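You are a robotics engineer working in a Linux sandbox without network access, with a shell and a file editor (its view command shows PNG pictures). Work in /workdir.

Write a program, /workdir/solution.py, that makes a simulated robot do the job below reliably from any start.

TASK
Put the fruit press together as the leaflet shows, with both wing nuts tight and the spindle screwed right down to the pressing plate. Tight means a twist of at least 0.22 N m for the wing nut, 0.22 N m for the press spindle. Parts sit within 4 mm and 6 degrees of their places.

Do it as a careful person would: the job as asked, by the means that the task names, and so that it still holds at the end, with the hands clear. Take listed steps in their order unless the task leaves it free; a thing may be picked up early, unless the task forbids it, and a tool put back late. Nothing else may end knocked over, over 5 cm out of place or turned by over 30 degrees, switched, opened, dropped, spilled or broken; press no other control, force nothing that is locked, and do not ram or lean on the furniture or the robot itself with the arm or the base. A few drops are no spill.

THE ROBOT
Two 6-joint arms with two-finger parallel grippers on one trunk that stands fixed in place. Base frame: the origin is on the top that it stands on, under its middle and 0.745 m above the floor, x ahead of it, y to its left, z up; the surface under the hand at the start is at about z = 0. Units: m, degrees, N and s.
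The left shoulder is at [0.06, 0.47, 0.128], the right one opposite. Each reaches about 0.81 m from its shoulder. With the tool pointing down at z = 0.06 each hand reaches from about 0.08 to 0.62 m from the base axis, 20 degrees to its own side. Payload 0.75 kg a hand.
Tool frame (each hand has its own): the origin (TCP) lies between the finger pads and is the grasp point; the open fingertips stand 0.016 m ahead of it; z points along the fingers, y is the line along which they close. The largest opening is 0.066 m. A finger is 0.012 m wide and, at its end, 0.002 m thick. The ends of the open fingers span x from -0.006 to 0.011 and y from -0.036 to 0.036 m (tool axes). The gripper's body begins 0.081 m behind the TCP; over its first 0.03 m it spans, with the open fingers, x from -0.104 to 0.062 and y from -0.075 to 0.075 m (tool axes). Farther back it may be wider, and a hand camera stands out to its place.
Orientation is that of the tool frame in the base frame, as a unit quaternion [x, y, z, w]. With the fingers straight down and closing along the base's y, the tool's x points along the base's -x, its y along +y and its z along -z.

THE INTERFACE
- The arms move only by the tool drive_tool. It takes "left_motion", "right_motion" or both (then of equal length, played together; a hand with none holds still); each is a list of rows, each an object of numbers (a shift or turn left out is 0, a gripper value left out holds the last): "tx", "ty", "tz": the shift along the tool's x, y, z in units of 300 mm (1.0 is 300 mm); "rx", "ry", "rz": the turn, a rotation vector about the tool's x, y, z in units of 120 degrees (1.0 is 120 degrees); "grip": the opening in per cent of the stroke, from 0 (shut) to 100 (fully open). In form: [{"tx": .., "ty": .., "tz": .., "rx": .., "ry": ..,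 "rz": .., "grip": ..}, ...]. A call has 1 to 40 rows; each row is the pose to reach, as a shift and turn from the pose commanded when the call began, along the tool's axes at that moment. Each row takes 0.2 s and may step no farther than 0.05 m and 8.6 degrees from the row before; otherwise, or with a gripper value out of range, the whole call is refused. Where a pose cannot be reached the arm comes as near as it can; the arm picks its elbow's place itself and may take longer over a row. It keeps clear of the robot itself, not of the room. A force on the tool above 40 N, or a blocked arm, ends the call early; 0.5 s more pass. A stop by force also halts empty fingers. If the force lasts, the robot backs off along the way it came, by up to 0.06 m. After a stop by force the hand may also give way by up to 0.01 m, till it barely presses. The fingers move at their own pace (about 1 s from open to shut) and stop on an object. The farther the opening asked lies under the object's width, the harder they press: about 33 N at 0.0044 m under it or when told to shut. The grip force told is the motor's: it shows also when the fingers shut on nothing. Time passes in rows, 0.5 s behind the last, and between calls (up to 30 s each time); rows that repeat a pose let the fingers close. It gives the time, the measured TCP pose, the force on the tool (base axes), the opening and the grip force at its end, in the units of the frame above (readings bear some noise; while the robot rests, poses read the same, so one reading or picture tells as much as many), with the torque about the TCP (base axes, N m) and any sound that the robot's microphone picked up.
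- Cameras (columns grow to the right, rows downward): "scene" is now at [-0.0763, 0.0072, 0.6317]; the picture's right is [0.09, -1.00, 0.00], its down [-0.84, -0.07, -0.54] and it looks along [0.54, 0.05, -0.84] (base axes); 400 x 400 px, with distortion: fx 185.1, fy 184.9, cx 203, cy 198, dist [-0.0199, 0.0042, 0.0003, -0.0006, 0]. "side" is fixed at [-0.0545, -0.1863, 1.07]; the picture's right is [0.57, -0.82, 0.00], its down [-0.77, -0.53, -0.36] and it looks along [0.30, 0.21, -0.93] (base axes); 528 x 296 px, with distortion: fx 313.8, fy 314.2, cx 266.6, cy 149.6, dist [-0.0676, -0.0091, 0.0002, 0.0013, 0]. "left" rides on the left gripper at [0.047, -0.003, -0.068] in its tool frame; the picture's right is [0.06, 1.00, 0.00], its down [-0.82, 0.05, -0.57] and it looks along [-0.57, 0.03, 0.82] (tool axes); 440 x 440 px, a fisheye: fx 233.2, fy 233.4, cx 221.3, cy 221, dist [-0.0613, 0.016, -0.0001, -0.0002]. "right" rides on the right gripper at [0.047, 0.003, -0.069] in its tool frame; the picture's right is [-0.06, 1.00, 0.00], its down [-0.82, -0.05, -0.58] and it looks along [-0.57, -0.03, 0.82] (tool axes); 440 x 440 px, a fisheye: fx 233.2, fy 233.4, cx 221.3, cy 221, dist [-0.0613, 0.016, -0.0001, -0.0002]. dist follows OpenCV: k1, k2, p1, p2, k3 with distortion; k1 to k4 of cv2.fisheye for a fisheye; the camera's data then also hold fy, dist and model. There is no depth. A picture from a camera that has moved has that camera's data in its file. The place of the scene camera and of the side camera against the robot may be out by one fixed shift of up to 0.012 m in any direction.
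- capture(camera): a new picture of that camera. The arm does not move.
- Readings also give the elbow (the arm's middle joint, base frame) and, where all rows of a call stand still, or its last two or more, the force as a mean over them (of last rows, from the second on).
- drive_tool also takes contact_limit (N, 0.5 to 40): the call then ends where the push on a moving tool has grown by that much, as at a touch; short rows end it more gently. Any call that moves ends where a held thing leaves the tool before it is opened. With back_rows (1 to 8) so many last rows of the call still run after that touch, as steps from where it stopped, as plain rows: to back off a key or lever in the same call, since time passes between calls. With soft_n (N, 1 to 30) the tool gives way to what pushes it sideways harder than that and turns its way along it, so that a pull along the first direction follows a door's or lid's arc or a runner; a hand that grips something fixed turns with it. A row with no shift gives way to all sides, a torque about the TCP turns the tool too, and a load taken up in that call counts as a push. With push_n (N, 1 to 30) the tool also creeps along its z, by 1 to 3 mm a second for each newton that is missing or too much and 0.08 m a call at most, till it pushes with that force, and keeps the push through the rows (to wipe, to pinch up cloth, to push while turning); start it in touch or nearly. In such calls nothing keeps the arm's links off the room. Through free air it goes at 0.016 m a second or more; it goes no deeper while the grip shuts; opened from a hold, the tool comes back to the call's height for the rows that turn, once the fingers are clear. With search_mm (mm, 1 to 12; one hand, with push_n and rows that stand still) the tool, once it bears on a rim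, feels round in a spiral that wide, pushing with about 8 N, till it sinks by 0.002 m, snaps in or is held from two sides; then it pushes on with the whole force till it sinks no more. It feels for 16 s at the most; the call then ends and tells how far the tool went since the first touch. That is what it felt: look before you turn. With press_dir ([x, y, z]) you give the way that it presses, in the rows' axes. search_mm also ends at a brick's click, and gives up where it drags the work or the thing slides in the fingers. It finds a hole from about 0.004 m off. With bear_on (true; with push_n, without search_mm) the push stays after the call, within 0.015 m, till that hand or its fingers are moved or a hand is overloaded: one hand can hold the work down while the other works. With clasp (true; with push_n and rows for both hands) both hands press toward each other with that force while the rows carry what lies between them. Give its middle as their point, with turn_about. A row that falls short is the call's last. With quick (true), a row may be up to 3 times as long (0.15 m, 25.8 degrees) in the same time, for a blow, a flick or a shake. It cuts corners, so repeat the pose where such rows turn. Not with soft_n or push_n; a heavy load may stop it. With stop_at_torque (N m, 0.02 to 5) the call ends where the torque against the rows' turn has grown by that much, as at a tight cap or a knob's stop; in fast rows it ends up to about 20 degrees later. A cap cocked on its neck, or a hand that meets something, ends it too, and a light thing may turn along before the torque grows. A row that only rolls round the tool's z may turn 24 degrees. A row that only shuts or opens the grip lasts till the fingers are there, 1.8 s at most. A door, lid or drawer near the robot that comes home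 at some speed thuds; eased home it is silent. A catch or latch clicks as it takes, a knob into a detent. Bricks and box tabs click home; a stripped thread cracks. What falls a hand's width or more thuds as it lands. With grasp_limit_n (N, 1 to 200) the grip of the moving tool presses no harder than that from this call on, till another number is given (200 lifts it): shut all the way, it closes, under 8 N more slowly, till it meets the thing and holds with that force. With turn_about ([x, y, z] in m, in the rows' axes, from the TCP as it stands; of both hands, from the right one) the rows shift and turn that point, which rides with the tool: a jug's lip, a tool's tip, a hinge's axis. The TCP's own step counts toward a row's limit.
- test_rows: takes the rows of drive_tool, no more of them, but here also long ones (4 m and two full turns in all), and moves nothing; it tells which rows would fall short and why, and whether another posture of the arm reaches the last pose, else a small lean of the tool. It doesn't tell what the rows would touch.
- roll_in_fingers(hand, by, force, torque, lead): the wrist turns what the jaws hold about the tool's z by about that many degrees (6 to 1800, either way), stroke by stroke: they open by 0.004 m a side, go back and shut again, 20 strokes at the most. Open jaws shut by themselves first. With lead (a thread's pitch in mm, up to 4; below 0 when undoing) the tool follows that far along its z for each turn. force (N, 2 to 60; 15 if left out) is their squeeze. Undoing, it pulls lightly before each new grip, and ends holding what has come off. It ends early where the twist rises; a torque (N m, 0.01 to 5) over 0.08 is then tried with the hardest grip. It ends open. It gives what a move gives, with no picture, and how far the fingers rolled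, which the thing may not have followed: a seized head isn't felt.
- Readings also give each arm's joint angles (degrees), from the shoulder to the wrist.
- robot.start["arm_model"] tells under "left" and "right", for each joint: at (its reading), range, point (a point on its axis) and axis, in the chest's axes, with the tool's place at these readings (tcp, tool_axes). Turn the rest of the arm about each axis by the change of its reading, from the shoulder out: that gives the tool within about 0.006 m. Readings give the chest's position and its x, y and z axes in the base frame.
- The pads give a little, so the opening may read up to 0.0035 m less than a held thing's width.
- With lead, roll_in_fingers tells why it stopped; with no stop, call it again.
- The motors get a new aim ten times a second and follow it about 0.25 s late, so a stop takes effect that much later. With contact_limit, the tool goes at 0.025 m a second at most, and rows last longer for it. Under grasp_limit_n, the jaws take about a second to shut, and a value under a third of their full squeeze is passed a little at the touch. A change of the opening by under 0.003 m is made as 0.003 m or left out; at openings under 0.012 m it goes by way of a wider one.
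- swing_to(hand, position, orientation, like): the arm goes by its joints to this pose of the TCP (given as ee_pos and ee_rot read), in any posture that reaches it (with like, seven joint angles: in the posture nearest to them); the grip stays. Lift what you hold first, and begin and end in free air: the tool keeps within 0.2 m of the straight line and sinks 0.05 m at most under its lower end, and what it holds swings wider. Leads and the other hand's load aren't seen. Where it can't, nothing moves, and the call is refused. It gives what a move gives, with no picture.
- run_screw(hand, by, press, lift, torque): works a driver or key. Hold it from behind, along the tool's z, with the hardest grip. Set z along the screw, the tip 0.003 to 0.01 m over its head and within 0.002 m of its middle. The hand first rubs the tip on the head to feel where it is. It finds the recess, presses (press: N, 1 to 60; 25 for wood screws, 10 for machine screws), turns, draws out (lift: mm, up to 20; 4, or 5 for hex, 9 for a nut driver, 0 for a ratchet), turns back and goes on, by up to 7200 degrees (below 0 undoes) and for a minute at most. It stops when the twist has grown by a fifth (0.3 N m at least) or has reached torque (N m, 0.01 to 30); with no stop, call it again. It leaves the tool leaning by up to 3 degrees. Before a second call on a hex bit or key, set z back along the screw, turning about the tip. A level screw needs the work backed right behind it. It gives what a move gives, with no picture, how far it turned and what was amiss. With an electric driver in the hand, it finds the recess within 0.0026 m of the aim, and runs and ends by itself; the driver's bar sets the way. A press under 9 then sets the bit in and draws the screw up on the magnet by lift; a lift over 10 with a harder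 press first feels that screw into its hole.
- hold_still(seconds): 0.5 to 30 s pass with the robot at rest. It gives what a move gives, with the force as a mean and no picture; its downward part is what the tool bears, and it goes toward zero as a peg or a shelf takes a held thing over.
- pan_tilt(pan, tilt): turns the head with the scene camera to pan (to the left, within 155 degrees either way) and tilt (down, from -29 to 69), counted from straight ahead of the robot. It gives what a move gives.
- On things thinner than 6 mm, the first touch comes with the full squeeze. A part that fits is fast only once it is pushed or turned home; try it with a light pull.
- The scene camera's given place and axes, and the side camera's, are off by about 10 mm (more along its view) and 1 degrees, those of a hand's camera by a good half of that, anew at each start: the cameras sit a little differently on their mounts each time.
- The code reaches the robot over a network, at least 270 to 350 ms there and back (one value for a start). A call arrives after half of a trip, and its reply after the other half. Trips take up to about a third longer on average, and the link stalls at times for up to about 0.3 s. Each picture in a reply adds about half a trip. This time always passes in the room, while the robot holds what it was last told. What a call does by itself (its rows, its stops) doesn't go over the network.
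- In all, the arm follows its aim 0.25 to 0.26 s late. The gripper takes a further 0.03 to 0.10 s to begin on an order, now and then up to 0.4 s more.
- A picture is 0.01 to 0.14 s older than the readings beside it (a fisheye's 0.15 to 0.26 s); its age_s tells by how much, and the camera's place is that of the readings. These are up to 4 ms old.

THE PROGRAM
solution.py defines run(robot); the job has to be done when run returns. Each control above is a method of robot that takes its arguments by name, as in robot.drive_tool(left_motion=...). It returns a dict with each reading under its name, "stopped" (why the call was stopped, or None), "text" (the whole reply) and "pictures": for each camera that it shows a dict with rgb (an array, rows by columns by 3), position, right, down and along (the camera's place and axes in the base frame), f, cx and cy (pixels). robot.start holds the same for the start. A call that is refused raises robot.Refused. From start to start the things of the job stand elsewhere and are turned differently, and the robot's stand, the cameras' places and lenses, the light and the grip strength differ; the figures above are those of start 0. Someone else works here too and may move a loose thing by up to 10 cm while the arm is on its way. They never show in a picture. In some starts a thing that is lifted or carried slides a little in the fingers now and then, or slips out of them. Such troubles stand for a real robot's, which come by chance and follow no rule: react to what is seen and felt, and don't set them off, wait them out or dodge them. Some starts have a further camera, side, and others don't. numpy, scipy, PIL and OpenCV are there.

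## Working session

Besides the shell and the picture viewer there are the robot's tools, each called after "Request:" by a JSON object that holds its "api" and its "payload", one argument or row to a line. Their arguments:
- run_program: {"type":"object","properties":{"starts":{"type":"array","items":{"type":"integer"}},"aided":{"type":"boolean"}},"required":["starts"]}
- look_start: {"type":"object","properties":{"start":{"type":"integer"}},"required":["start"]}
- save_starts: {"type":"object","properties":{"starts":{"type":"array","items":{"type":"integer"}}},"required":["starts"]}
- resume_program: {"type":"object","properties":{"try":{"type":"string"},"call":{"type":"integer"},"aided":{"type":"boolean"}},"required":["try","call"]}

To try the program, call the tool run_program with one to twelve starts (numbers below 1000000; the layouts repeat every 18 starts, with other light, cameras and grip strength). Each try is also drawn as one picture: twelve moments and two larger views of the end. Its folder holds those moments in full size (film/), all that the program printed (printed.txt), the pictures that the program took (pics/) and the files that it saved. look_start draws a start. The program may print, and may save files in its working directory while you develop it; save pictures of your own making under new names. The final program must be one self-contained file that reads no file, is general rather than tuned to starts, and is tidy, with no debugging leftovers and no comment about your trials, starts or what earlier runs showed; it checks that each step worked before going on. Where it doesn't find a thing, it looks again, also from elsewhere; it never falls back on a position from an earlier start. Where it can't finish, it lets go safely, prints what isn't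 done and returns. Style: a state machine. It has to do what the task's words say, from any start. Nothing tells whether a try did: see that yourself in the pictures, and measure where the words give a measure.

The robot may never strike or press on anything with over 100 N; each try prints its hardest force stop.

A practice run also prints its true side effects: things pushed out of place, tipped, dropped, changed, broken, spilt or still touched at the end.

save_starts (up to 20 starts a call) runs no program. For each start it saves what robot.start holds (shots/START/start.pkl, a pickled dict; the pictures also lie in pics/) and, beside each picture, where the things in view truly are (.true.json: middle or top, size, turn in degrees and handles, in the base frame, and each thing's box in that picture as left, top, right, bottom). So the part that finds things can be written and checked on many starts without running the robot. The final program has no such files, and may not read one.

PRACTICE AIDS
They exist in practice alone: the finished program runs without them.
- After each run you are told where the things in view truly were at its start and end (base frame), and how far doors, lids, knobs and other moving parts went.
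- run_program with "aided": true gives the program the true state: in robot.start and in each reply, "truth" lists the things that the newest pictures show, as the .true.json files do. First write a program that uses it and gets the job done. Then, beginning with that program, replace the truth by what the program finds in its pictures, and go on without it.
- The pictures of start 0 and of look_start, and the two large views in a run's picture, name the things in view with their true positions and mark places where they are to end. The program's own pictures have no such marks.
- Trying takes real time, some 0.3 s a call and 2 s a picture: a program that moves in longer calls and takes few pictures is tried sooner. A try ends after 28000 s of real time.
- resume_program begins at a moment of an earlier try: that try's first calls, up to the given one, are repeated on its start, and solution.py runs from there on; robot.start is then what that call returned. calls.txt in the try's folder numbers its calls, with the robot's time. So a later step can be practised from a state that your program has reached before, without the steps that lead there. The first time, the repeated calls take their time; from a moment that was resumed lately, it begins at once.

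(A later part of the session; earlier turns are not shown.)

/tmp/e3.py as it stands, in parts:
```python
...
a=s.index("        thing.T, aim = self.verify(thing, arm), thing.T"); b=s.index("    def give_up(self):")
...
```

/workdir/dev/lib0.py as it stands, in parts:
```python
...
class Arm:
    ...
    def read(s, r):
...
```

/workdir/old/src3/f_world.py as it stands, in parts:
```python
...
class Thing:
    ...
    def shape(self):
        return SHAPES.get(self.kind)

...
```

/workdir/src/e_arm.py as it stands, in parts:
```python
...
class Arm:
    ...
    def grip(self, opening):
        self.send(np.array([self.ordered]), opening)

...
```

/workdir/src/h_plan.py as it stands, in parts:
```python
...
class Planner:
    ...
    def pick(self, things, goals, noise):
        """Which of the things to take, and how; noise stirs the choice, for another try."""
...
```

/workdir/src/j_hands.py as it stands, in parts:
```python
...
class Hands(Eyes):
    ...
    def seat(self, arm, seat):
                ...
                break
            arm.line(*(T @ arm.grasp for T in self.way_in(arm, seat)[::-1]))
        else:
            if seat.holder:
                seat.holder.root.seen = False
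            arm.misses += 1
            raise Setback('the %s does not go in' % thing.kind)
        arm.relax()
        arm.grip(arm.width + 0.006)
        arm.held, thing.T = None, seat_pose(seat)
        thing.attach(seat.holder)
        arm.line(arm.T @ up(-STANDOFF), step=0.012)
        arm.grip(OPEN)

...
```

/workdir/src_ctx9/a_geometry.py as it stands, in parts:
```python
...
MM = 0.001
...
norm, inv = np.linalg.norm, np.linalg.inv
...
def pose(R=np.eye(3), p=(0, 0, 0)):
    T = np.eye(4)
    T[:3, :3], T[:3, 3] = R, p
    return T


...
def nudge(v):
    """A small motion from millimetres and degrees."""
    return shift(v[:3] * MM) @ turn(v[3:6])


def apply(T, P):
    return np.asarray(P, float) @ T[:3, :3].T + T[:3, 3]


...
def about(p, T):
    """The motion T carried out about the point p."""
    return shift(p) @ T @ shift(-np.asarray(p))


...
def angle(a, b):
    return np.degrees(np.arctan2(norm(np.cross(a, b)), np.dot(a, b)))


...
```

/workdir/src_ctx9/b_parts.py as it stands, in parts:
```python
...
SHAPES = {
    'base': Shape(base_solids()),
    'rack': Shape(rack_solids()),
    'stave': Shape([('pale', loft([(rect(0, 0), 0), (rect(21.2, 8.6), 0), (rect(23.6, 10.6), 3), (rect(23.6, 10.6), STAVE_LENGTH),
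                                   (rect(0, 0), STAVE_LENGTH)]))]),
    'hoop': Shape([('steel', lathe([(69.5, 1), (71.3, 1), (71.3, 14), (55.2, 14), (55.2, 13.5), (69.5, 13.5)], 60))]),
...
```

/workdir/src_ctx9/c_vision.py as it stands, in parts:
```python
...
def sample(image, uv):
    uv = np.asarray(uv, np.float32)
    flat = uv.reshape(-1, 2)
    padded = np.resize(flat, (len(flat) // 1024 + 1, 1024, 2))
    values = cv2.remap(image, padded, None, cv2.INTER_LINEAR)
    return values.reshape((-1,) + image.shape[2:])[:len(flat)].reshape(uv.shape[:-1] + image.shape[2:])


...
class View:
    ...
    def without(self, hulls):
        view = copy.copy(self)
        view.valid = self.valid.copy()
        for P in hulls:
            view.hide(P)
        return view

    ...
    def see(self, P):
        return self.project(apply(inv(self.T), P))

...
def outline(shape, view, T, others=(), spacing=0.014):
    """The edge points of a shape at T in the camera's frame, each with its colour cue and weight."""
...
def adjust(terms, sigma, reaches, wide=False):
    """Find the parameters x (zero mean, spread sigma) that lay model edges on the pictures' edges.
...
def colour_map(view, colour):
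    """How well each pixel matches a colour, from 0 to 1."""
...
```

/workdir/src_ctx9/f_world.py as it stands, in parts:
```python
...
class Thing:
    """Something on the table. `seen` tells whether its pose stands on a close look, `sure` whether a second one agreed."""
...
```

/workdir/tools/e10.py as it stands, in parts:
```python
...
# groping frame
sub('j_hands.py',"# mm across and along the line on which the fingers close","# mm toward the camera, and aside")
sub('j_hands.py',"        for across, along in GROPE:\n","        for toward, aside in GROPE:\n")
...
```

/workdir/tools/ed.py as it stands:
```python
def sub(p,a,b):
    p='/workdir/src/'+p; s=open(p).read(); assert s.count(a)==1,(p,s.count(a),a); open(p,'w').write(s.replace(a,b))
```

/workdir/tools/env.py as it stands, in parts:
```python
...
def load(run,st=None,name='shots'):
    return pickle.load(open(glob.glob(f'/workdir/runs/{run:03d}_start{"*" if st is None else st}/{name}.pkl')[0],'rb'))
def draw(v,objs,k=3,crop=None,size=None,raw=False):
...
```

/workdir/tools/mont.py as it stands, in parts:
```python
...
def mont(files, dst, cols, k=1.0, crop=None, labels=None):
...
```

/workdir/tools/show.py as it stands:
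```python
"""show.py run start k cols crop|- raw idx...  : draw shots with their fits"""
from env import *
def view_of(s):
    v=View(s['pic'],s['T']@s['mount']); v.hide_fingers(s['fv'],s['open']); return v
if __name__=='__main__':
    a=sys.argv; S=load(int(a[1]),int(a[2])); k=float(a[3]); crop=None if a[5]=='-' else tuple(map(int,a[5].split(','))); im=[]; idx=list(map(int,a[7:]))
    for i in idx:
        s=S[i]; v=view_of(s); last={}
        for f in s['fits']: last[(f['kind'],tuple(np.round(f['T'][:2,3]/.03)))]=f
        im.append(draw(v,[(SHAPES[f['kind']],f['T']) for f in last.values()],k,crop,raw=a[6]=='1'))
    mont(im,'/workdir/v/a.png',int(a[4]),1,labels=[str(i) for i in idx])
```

```bash
cd /workdir/tools; cat > e11.py <<'E'
from ed import sub
sub('j_hands.py',"        arm.grip(arm.width + 0.006)\n","        arm.grip(arm.opening + 0.007)\n")
open('/workdir/src/c_vision.py','a').write('''

def borders(views, shape, rng):
    """A function that tells how well the shape's outline runs along the borders of its colours in the views, for many poses at once."""
    lines = pick(shape.lines, shape.lines['finish'] != 'hole')
    length = norm(lines['B'] - lines['A'], axis=1)
    count = int(50 * np.pi * length.sum() / np.sum(length * np.arccos(np.sum(lines['N1'] * lines['N2'], 1).clip(-1, 1))))
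    E = pick(lines, np.searchsorted(np.cumsum(length), (np.arange(count) + 0.5) / count * length.sum()))
    P, out = E['A'] + rng.random((count, 1)) * (E['B'] - E['A']), (E['N1'] + E['N2']) / norm(E['N1'] + E['N2'], axis=1, keepdims=True)
    colours, colour = np.unique(E['finish'], return_inverse=True)
    maps = [np.dstack([colour_map(view, name) for name in colours]) for view in views]

    def rate(R, p, reach):
        total = np.zeros(len(p))
        for view, image in zip(views, maps):
            image = np.dstack([cv2.GaussianBlur(image, (0, 0), 600 * reach), view.valid])
            eye = np.einsum('nji,nj->ni', R, view.T[:3, 3] - p)
            i, j = np.nonzero((eye @ E['N1'].T > np.sum(P * E['N1'], 1)) != (eye @ E['N2'].T > np.sum(P * E['N2'], 1)))
            inner, outer = (sample(image, view.see(np.einsum('nij,nj->ni', R[i], P[j] + way * out[j]) + p[i])) for way in (-reach, reach))
            total += np.bincount(i, (inner - outer)[np.arange(len(j)), colour[j]] * inner[:, -1] * outer[:, -1], len(p))
        return total / 50 / len(views)

    return P, rate


def strew(views, shape, centre, span):
    """Likely poses of a shape that may lie anyhow round a point of the table: random ones on its colours, the best of them bettered."""
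    rng, main = np.random.default_rng(0), shape.solids[0][0]
    P, rate = borders(views, shape, rng)
    size, middle = np.ptp(P, axis=0).max(), P.mean(0)
    cells = np.r_[centre, 0] + rng.uniform([-span, -span, 0], [span, span, 0.2], (200000, 3))
    votes = sum(sample(colour_map(view, main) * view.valid + 0.4 * (1 - view.valid), view.see(cells)) for view in views) ** 12 + 1e-9
    R = Rotation.random(12000, random_state=0).as_matrix()
    body = shape.solids[0][1].reshape(-1, 3) * MM
    p = cells[rng.choice(len(cells), len(R), p=votes / votes.sum())] - np.einsum('nij,nj->ni', R, blend_points(body, len(R), rng))
    kept = np.argsort(-rate(R, p, size / 25))[:240]
    R, p = R[kept], p[kept]
    for k in range(24):
        step, tries = 0.1 * 0.9 ** k, 2400 // len(R)
        noise = rng.normal(0, step, (len(R), tries, 6)) * (rng.random((len(R), tries, 6)) < 0.5) * (np.arange(tries) > 0)[:, None]
        turned = R[:, None] @ Rotation.from_rotvec(4 * noise[..., :3].reshape(-1, 3)).as_matrix().reshape(len(R), tries, 3, 3)
        moved = (p + R @ middle)[:, None] + size * noise[..., 3:] - turned @ middle
        moved[..., 2] -= np.minimum((turned[..., 2, :] @ body.T).min(-1) + moved[..., 2], 0)
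        scores = rate(turned.reshape(-1, 3, 3), moved.reshape(-1, 3), max(0.4 * step * size, 1.5 * MM)).reshape(len(R), tries)
        kept = np.argsort(-scores.max(1))[:int(0.88 * len(R))]
        R, p = turned[kept, scores.argmax(1)[kept]], moved[kept, scores.argmax(1)[kept]]
    return [pose(*both) for both in zip(R, p)], np.sort(scores.max(1))[::-1]


def blend_points(P, count, rng):
    return P[rng.integers(len(P), size=count)] + rng.random((count, 1)) * 0


def fit_all(views, shape, T, others):
    """Refine a shape's pose, free in every way, in several views at once. Returns it and the share of its edges that they meet."""
    middle = apply(T, shape.lines['A'].mean(0))
    moved = lambda x: about(middle, nudge(x)) @ T
    terms = [(view, lambda x, view=view: inv(view.T) @ moved(x), lambda U, view=view: outline(shape, view, U, others)) for view in views]
    x, score, count = adjust(terms, [4] * 6, (8, 5, 3, 2))
    return moved(x), score @ count / max(count.sum(), 40)
''')
E
python e11.py; cat > dr2.py <<'E'
from show import *
im=[];lab=[]
want=sys.argv[1].split(',')
for st in (7,14,17,19,20,21):
    S=load(16,st)
    for k,sc in enumerate(load(16,st,'scenes')):
        if sc['kind'] in want and sc['shots']:
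            V=[view_of(S[i]) for i in sc['shots']]; shape=SHAPES[sc['kind']]
            others=[(SHAPES[kk],T) for kk,T,seen in sc['world'] if seen and kk in SHAPES and norm(T[:2,3]-sc['at'][:2])<.3]
            t=time.time(); P,sc0=strew(V,shape,sc['at'][:2],.2); t1=time.time()-t
            F=[fit_all(V,shape,T,others) for T in P[:6]]
            T,s=max(F,key=lambda f:f[1])
            print(st,k,sc['kind'],len(V),'%.1fs %.1fs'%(t1,time.time()-t-t1),sc0[:6],np.array([f[1] for f in F]),Thing(sc['kind'],T).middle*1e3,'tilt %.0f'%angle(T[:3,2],Z))
            for v in V: im.append(draw(v,[(shape,T)],1,size=(200,150))); lab.append('%d.%d %.2f'%(st,k,s))
mont(im,'/workdir/v/a.png',9,1,labels=lab)
E
python dr2.py hoop,plate,beam
```

```text
7 0 beam 3 2.5s 0.2s [0.36 0.36 0.36 0.36 0.35 0.34] [0.51 0.48 0.44 0.43 0.44 0.5 ] [ 266.82 -380.12   20.18] tilt 106
14 0 hoop 3 2.4s 0.3s [0.12 0.11 0.11 0.1  0.1  0.1 ] [0.36 0.36 0.38 0.28 0.28 0.35] [538.41 131.18  63.21] tilt 67
17 0 beam 3 2.3s 0.3s [0.56 0.56 0.55 0.55 0.55 0.55] [0.62 0.63 0.62 0.62 0.61 0.62] [ 359.22 -379.46    5.91] tilt 168
19 7 hoop 3 2.4s 0.3s [0.16 0.13 0.13 0.12 0.12 0.12] [0.53 0.55 0.28 0.33 0.35 0.45] [355.36  75.64  73.49] tilt 81
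19 8 plate 3 2.5s 0.2s [0.37 0.37 0.37 0.37 0.36 0.36] [0.63 0.63 0.64 0.63 0.64 0.63] [507.09 372.26  54.68] tilt 0
19 9 beam 3 2.3s 0.3s [0.44 0.44 0.43 0.43 0.43 0.42] [0.64 0.63 0.63 0.64 0.62 0.49] [355.19 -47.02  41.84] tilt 162
20 7 hoop 3 2.4s 0.4s [0.28 0.27 0.27 0.26 0.26 0.26] [0.64 0.64 0.64 0.42 0.46 0.42] [298.01 170.99   5.5 ] tilt 0
20 8 plate 3 2.5s 0.2s [0.2  0.2  0.14 0.14 0.14 0.14] [0.53 0.53 0.31 0.17 0.22 0.31] [484.44 215.    31.12] tilt 110
20 9 beam 3 2.2s 0.3s [0.44 0.44 0.44 0.44 0.44 0.44] [0.6  0.6  0.27 0.27 0.26 0.27] [ 169.84 -182.16   36.98] tilt 161
21 7 hoop 3 2.3s 0.3s [0.16 0.14 0.13 0.12 0.12 0.11] [0.69 0.44 0.44 0.43 0.42 0.45] [429.45 245.14   5.9 ] tilt 0
21 8 plate 3 2.5s 0.3s [0.36 0.36 0.35 0.35 0.35 0.34] [0.62 0.62 0.62 0.62 0.62 0.62] [476.59 236.02  70.31] tilt 0
21 9 beam 3 2.3s 0.3s [0.44 0.43 0.43 0.42 0.42 0.42] [0.61 0.59 0.55 0.32 0.32 0.32] [369.86 -46.51  40.55] tilt 160
```

View /workdir/v/a.png

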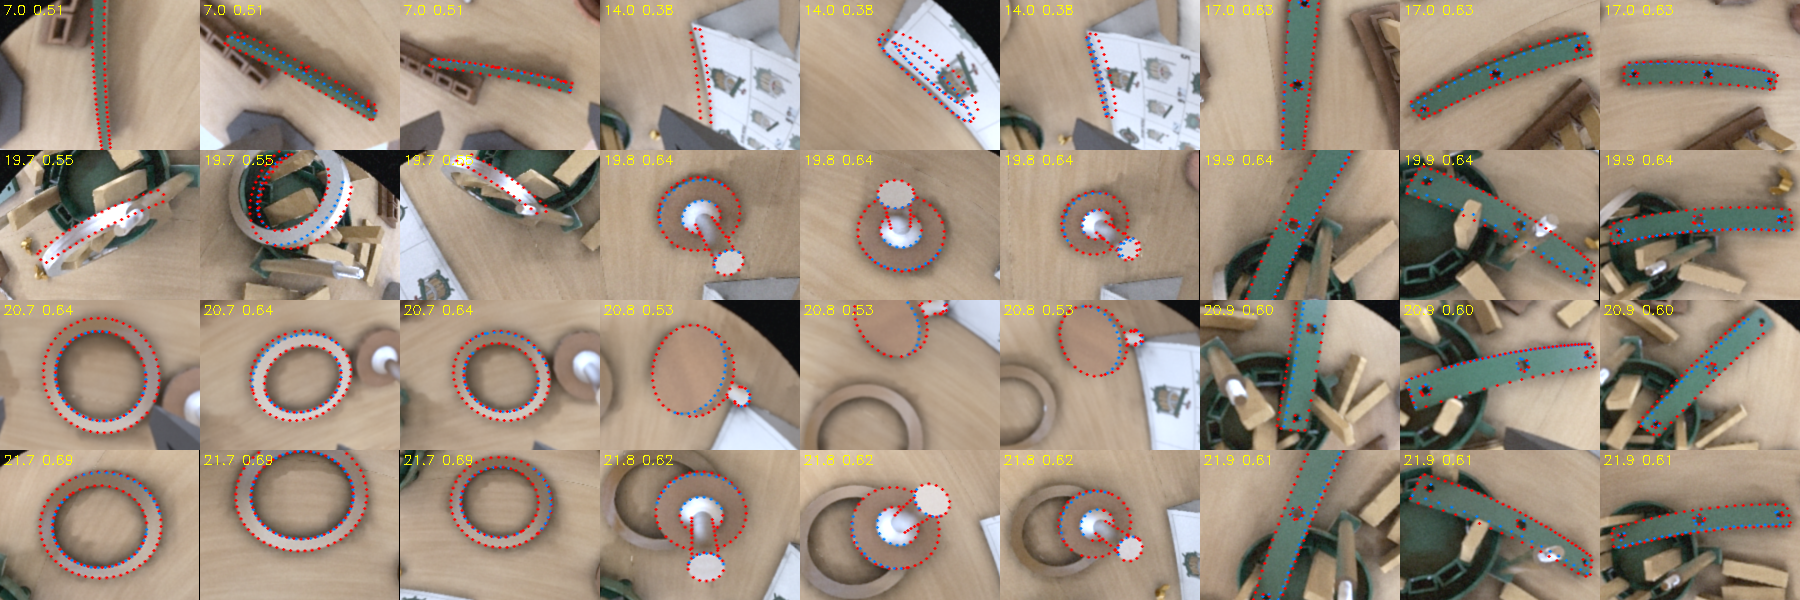

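```bash
cd /workdir/tools; python - <<'E'
s=open('/workdir/src/c_vision.py').read()
s=s[:s.index('\n\ndef borders(')]
s+='''

def borders(views, shape, rng):
    """Points on a shape's edges, and a function that tells for many poses how well its outline runs along its colours' borders in the views."""
    lines = pick(shape.lines, shape.lines['finish'] != 'hole')
    length = norm(lines['B'] - lines['A'], axis=1)
    count = int(50 * np.pi * length.sum() / np.sum(length * np.arccos(np.sum(lines['N1'] * lines['N2'], 1).clip(-1, 1))))
    E = pick(lines, np.searchsorted(np.cumsum(length), (np.arange(count) + 0.5) / count * length.sum()))
    P, out = E['A'] + rng.random((count, 1)) * (E['B'] - E['A']), (E['N1'] + E['N2']) / norm(E['N1'] + E['N2'], axis=1, keepdims=True)
    colours, colour = np.unique(E['finish'], return_inverse=True)
    maps = [np.dstack([colour_map(view, name) for name in colours] + [view.light]) for view in views]

    def rate(R, p, reach):
        total = np.zeros(len(p))
        for view, image in zip(views, maps):
            image = np.dstack([cv2.GaussianBlur(image, (0, 0), 600 * reach), view.valid])
            eye = np.einsum('nji,nj->ni', R, view.T[:3, 3] - p)
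            i, j = np.nonzero((eye @ E['N1'].T > np.sum(P * E['N1'], 1)) != (eye @ E['N2'].T > np.sum(P * E['N2'], 1)))
            inner, outer = (sample(image, view.see(np.einsum('nij,nj->ni', R[i], P[j] + way * out[j]) + p[i])) for way in (-reach, reach))
            step = (inner - outer)[np.arange(len(j)), colour[j]] + np.minimum(abs(inner - outer)[:, -2], SHADE)
            total += np.bincount(i, step * inner[:, -1] * outer[:, -1], len(p))
        return total

    return P, rate


def strew(views, shape, centre, span):
    """Likely poses of a shape that may lie anyhow round a point of the table: many are strewn on its colour, and the best bettered."""
    rng, (finish, body) = np.random.default_rng(0), shape.solids[0]
    P, rate = borders(views, shape, rng)
    size, middle, body = np.ptp(P, axis=0).max(), P.mean(0), body.reshape(-1, 3) * MM
    cells = np.r_[centre, 0] + rng.uniform([-span, -span, 0], [span, span, 0.2], (300000, 3))
    votes = sum(sample(colour_map(view, finish) * view.valid + 0.3 * (1 - view.valid), view.see(cells)) for view in views) ** POW + 1e-9
    R = Rotation.random(12000, random_state=0).as_matrix()
    p = cells[rng.choice(len(cells), len(R), p=votes / votes.sum())] - np.einsum('nij,nj->ni', R, rng.choice(body, len(R)))
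    kept = np.argsort(-rate(R, p, size / 25))[:240]
    R, p = R[kept], p[kept]
    for step in 0.1 * 0.9 ** np.arange(24):
        noise = rng.normal(0, step, (len(R), 2400 // len(R), 6))
        noise *= rng.random(noise.shape) < 0.5
        noise[:, 0] = 0
        turned = R[:, None] @ Rotation.from_rotvec(4 * noise[..., :3].reshape(-1, 3)).as_matrix().reshape(len(R), -1, 3, 3)
        moved = (p + R @ middle)[:, None] + size * noise[..., 3:] - turned @ middle
        moved[..., 2] -= np.minimum((turned[..., 2, :] @ body.T).min(-1) + moved[..., 2], 0)
        scores = rate(turned.reshape(-1, 3, 3), moved.reshape(-1, 3), max(0.4 * step * size, 1.5 * MM)).reshape(len(R), -1)
        kept = np.argsort(-scores.max(1))[:int(0.89 * len(R))]
        R, p = turned[kept, scores.argmax(1)[kept]], moved[kept, scores.argmax(1)[kept]]
    return list(map(pose, R, p))


def fit_all(views, shape, T, sigma, others):
    """Refine a shape's pose in several views at once. Returns it and the share of its edges that they meet."""
    middle = apply(T, shape.lines['A'].mean(0))
    moved = lambda x: about(middle, nudge(x)) @ T
    terms = [(view, lambda x, view=view: inv(view.T) @ moved(x), lambda U, view=view: outline(shape, view, U, others, 0.008)) for view in views]
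    x, score, count = adjust(terms, sigma, (8, 5, 3, 2))
    return moved(x), score @ count / max(count.sum(), 60)
SHADE,POW=float(os.environ.get('SHADE',.2)),float(os.environ.get('POW',8))
'''
open('/workdir/src/c_vision.py','w').write(s)
E
cat > dr2.py <<'E'
from show import *
im=[];lab=[]
want=sys.argv[1].split(',')
for st in (7,14,17,19,20,21):
    S=load(16,st)
    for k,sc in enumerate(load(16,st,'scenes')):
        if sc['kind'] in want and sc['shots']:
            V=[view_of(S[i]) for i in sc['shots']]; shape=SHAPES[sc['kind']]
            others=[(SHAPES[kk],T) for kk,T,seen in sc['world'] if seen and kk in SHAPES and norm(T[:2,3]-sc['at'][:2])<.3]
            hulls=[apply(T,h) for kk,T,seen in sc['world'] if kk=='leaflet' or seen and kk==sc['kind'] for h in Thing(kk,T).hulls]
            t=time.time(); P=strew([v.without(hulls) for v in V],shape,sc['at'][:2],.2); t1=time.time()-t
            F=[fit_all(V,shape,T,[4]*6,others) for T in P]
            T,s=max(F,key=lambda f:f[1])
            print(st,k,sc['kind'],len(V),'%.1fs %.1fs'%(t1,time.time()-t-t1),np.array([f[1] for f in F]),np.round(Thing(sc['kind'],T).middle*1e3),'tilt %.0f'%angle(T[:3,2],Z))
            for v in V: im.append(draw(v,[(shape,T)],1,size=(200,150))); lab.append('%d.%d %.2f'%(st,k,s))
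mont(im,'/workdir/v/a.png',9,1,labels=lab)
E
for sh in 0 0.2 0.4; do echo SHADE $sh; SHADE=$sh python dr2.py hoop; done; python dr2.py plate,beam; python dr2.py nut,spindle
```

```text
SHADE 0
14 0 hoop 3 2.5s 0.8s [0.19 0.33 0.35 0.32 0.16 0.25 0.31 0.36 0.29 0.36] [294. 131.  83.] tilt 82
19 7 hoop 3 2.6s 0.8s [0.68 0.57 0.37 0.55 0.55 0.56 0.58 0.37 0.55 0.3 ] [371.  85.  80.] tilt 68
20 7 hoop 3 2.6s 0.9s [0.64 0.64 0.64 0.45 0.46 0.46 0.46 0.64 0.46 0.46] [298. 171.   5.] tilt 0
21 7 hoop 3 2.6s 1.0s [0.56 0.44 0.38 0.32 0.32 0.44 0.27 0.31 0.24 0.32] [429. 245.  14.] tilt 173
SHADE 0.2
14 0 hoop 3 2.8s 1.0s [0.3  0.26 0.36 0.25 0.38 0.29 0.35 0.31 0.33 0.36] [265.  62.  63.] tilt 68
19 7 hoop 3 2.7s 0.8s [0.68 0.68 0.68 0.68 0.68 0.68 0.68 0.54 0.5  0.56] [371.  85.  80.] tilt 68
20 7 hoop 3 2.8s 0.9s [0.64 0.64 0.64 0.64 0.64 0.64 0.64 0.46 0.64 0.64] [298. 171.   6.] tilt 0
21 7 hoop 3 2.8s 1.1s [0.69 0.56 0.55 0.69 0.56 0.55 0.56 0.7  0.36 0.4 ] [429. 245.   6.] tilt 0
SHADE 0.4
14 0 hoop 3 2.8s 0.8s [0.3  0.34 0.28 0.36 0.3  0.37 0.45 0.3  0.35 0.36] [298. 118. 101.] tilt 88
19 7 hoop 3 2.6s 0.7s [0.68 0.68 0.68 0.68 0.68 0.68 0.67 0.68 0.58 0.56] [371.  85.  80.] tilt 68
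20 7 hoop 3 2.6s 0.8s [0.64 0.64 0.64 0.64 0.64 0.64 0.64 0.43 0.64 0.43] [298. 171.   6.] tilt 0
21 7 hoop 3 2.6s 0.9s [0.7  0.56 0.56 0.52 0.42 0.34 0.42 0.42 0.42 0.44] [429. 245.   6.] tilt 1
7 0 beam 3 2.7s 0.5s [0.52 0.52 0.52 0.51 0.51 0.51 0.5  0.46 0.51 0.5 ] [ 267. -380.   20.] tilt 105
17 0 beam 3 2.6s 0.6s [0.63 0.64 0.63 0.63 0.63 0.63 0.66 0.63 0.63 0.62] [ 358. -379.    5.] tilt 178
19 8 plate 3 2.7s 0.4s [0.64 0.64 0.64 0.64 0.64 0.64 0.64 0.64 0.64 0.64] [507. 372.  55.] tilt 0
19 9 beam 3 2.6s 0.7s [0.62 0.62 0.57 0.63 0.63 0.63 0.62 0.5  0.63 0.59] [355. -47.  42.] tilt 162
20 8 plate 3 2.8s 0.5s [0.21 0.21 0.21 0.21 0.21 0.23 0.2  0.2  0.19 0.22] [333. 176.  47.] tilt 116
20 9 beam 3 2.5s 0.6s [0.23 0.62 0.5  0.61 0.6  0.62 0.26 0.26 0.26 0.26] [ 170. -182.   37.] tilt 18
21 8 plate 3 2.6s 0.7s [0.63 0.63 0.63 0.63 0.63 0.63 0.63 0.63 0.63 0.63] [477. 236.  70.] tilt 0
21 9 beam 3 2.4s 0.6s [0.31 0.59 0.62 0.3  0.62 0.32 0.62 0.33 0.62 0.45] [370. -46.  40.] tilt 19
19 10 nut 3 2.5s 0.4s [0.43 0.4  0.39 0.42 0.38 0.37 0.51 0.52 0.52 0.52] [488. 254.  12.] tilt 70
19 11 nut 3 2.4s 0.4s [0.61 0.61 0.61 0.61 0.61 0.61 0.61 0.6  0.39 0.38] [ 329. -222.    8.] tilt 93
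19 12 spindle 3 2.8s 0.4s [0.64 0.63 0.62 0.63 0.63 0.63 0.64 0.64 0.64 0.63] [471. -87.  10.] tilt 87
20 10 nut 3 2.5s 0.3s [0.59 0.59 0.59 0.59 0.59 0.59 0.59 0.58 0.59 0.58] [ 497. -217.    9.] tilt 97
20 11 nut 3 2.5s 0.4s [0.56 0.56 0.56 0.56 0.56 0.56 0.56 0.56 0.55 0.56] [ 280. -235.   10.] tilt 98
20 12 spindle 3 2.8s 0.4s [0.63 0.63 0.63 0.63 0.63 0.63 0.61 0.57 0.62 0.6 ] [ 255. -114.   72.] tilt 132
21 10 nut 3 2.6s 0.4s [0.61 0.62 0.33 0.35 0.34 0.39 0.35 0.35 0.37 0.35] [ 482. -139.   10.] tilt 97
21 11 nut 3 2.5s 0.4s [0.62 0.62 0.62 0.62 0.63 0.62 0.62 0.62 0.62 0.62] [ 482. -139.    9.] tilt 93
21 12 spindle 3 2.9s 0.4s [0.58 0.58 0.58 0.58 0.58 0.58 0.58 0.57 0.58 0.58] [ 495. -163.    9.] tilt 89
```

View /workdir/v/a.png

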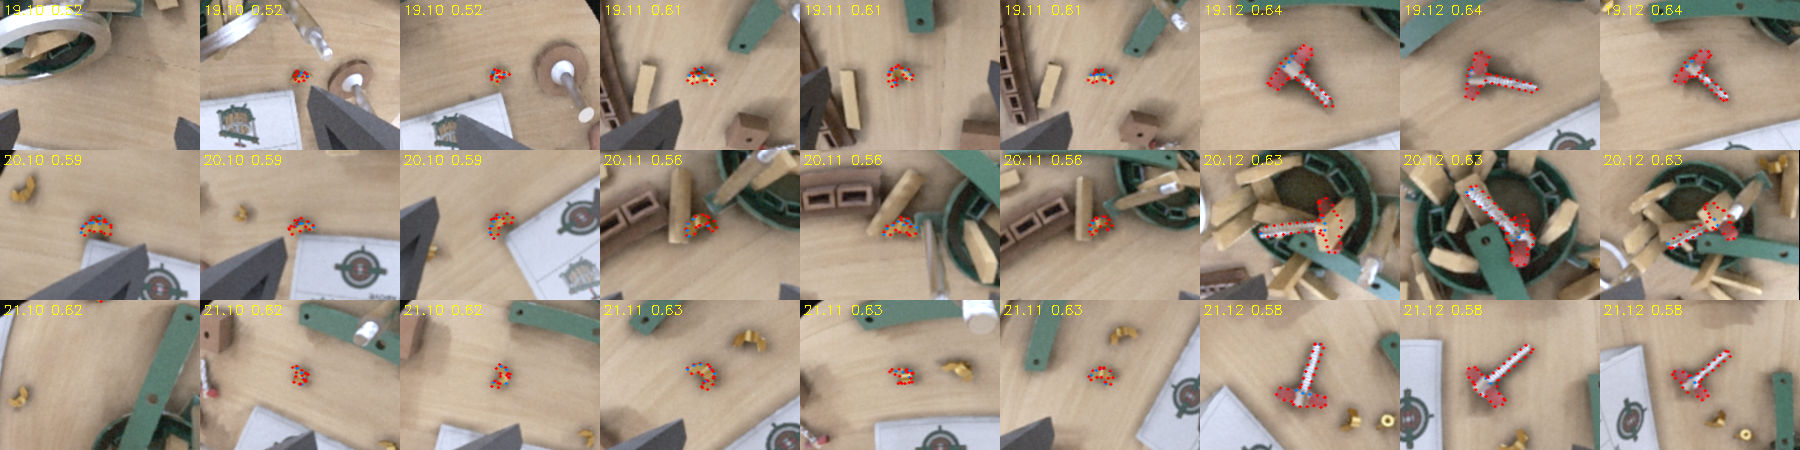

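```bash
cd /workdir/tools; python dr2.py stave | cut -c1-150; cp ../v/a.png ../v/b.png; python - <<'E'
from show import *
S=load(16,20); sc=load(16,20,'scenes')[8]
V=[view_of(S[i]) for i in sc['shots']]
hulls=[apply(T,h) for kk,T,seen in sc['world'] if kk=='leaflet' for h in Thing(kk,T).hulls]
im=[]
for v in V:
    w=v.without(hulls)
    im.append(np.uint8(draw(v,[],.7,raw=True)*cv2.resize(.4+.6*w.valid,None,fx=.7,fy=.7)[...,None]))
    im.append(cv2.resize(np.uint8(255*np.dstack([colour_map(v,'steel'),colour_map(v,'pale'),colour_map(v,'wood')])),None,fx=.7,fy=.7))
mont(im,'/workdir/v/a.png',6,1)
E
```

```text
19 0 stave 3 2.9s 0.5s [0.33 0.49 0.49 0.49 0.52 0.48 0.52 0.55 0.46 0.44] [270. 176.  16.] tilt 83
19 1 stave 3 2.9s 0.5s [0.56 0.57 0.55 0.55 0.55 0.55 0.56 0.57 0.57 0.53] [256.  87.  49.] tilt 86
19 2 stave 3 2.9s 0.4s [0.55 0.55 0.54 0.54 0.55 0.55 0.55 0.54 0.64 0.56] [220. 154.  17.] tilt 107
19 3 stave 3 3.0s 0.5s [0.56 0.55 0.57 0.56 0.45 0.57 0.55 0.55 0.56 0.3 ] [255.  89.  52.] tilt 97
19 4 stave 3 3.0s 0.5s [0.54 0.53 0.51 0.52 0.54 0.52 0.51 0.48 0.48 0.48] [ 255. -268.   11.] tilt 91
19 5 stave 3 3.0s 0.5s [0.51 0.52 0.54 0.48 0.49 0.49 0.51 0.51 0.5  0.64] [167. -24.   5.] tilt 92
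19 6 stave 3 2.8s 0.5s [0.58 0.58 0.57 0.58 0.57 0.57 0.54 0.54 0.54 0.55] [166. -24.  12.] tilt 92
20 0 stave 3 2.9s 0.4s [0.52 0.33 0.32 0.33 0.32 0.31 0.39 0.31 0.33 0.47] [110. -32.  13.] tilt 95
20 1 stave 3 2.8s 0.4s [0.48 0.47 0.49 0.47 0.46 0.45 0.42 0.45 0.33 0.41] [110. -32.  13.] tilt 85
20 2 stave 3 2.7s 0.4s [0.5  0.48 0.49 0.48 0.49 0.49 0.49 0.44 0.49 0.48] [110. -33.  11.] tilt 93
20 3 stave 3 2.6s 0.5s [0.55 0.59 0.39 0.39 0.67 0.5  0.39 0.53 0.46 0.55] [282. -78.  49.] tilt 77
20 4 stave 3 2.7s 0.5s [0.36 0.45 0.34 0.31 0.26 0.56 0.29 0.32 0.43 0.33] [ 278. -109.   55.] tilt 120
20 5 stave 3 2.7s 0.5s [0.54 0.54 0.54 0.54 0.53 0.55 0.55 0.54 0.54 0.54] [ 133. -327.   11.] tilt 88
20 6 stave 3 2.6s 0.5s [0.61 0.3  0.34 0.34 0.32 0.55 0.29 0.34 0.43 0.48] [ 230. -229.   14.] tilt 87
21 0 stave 3 2.4s 0.4s [0.66 0.65 0.42 0.44 0.41 0.41 0.4  0.42 0.43 0.43] [327. 414.  13.] tilt 91
21 1 stave 3 2.5s 0.4s [0.63 0.64 0.62 0.57 0.56 0.39 0.34 0.39 0.51 0.42] [217. 109.  11.] tilt 90
21 2 stave 3 2.3s 0.3s [0.62 0.58 0.62 0.62 0.37 0.34 0.36 0.45 0.41 0.4 ] [218. 109.  11.] tilt 91
21 3 stave 3 2.3s 0.4s [0.37 0.26 0.35 0.28 0.21 0.23 0.19 0.27 0.22 0.23] [ 220. -203.   50.] tilt 15
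21 4 stave 3 2.5s 0.4s [0.39 0.35 0.29 0.45 0.33 0.35 0.41 0.37 0.34 0.51] [ 223. -163.   34.] tilt 89
21 5 stave 3 2.5s 0.4s [0.59 0.59 0.6  0.54 0.52 0.38 0.6  0.4  0.53 0.52] [ 230. -167.   24.] tilt 91
21 6 stave 3 2.3s 0.4s [0.57 0.57 0.52 0.48 0.56 0.51 0.54 0.4  0.52 0.44] [ 226. -174.   32.] tilt 106
```

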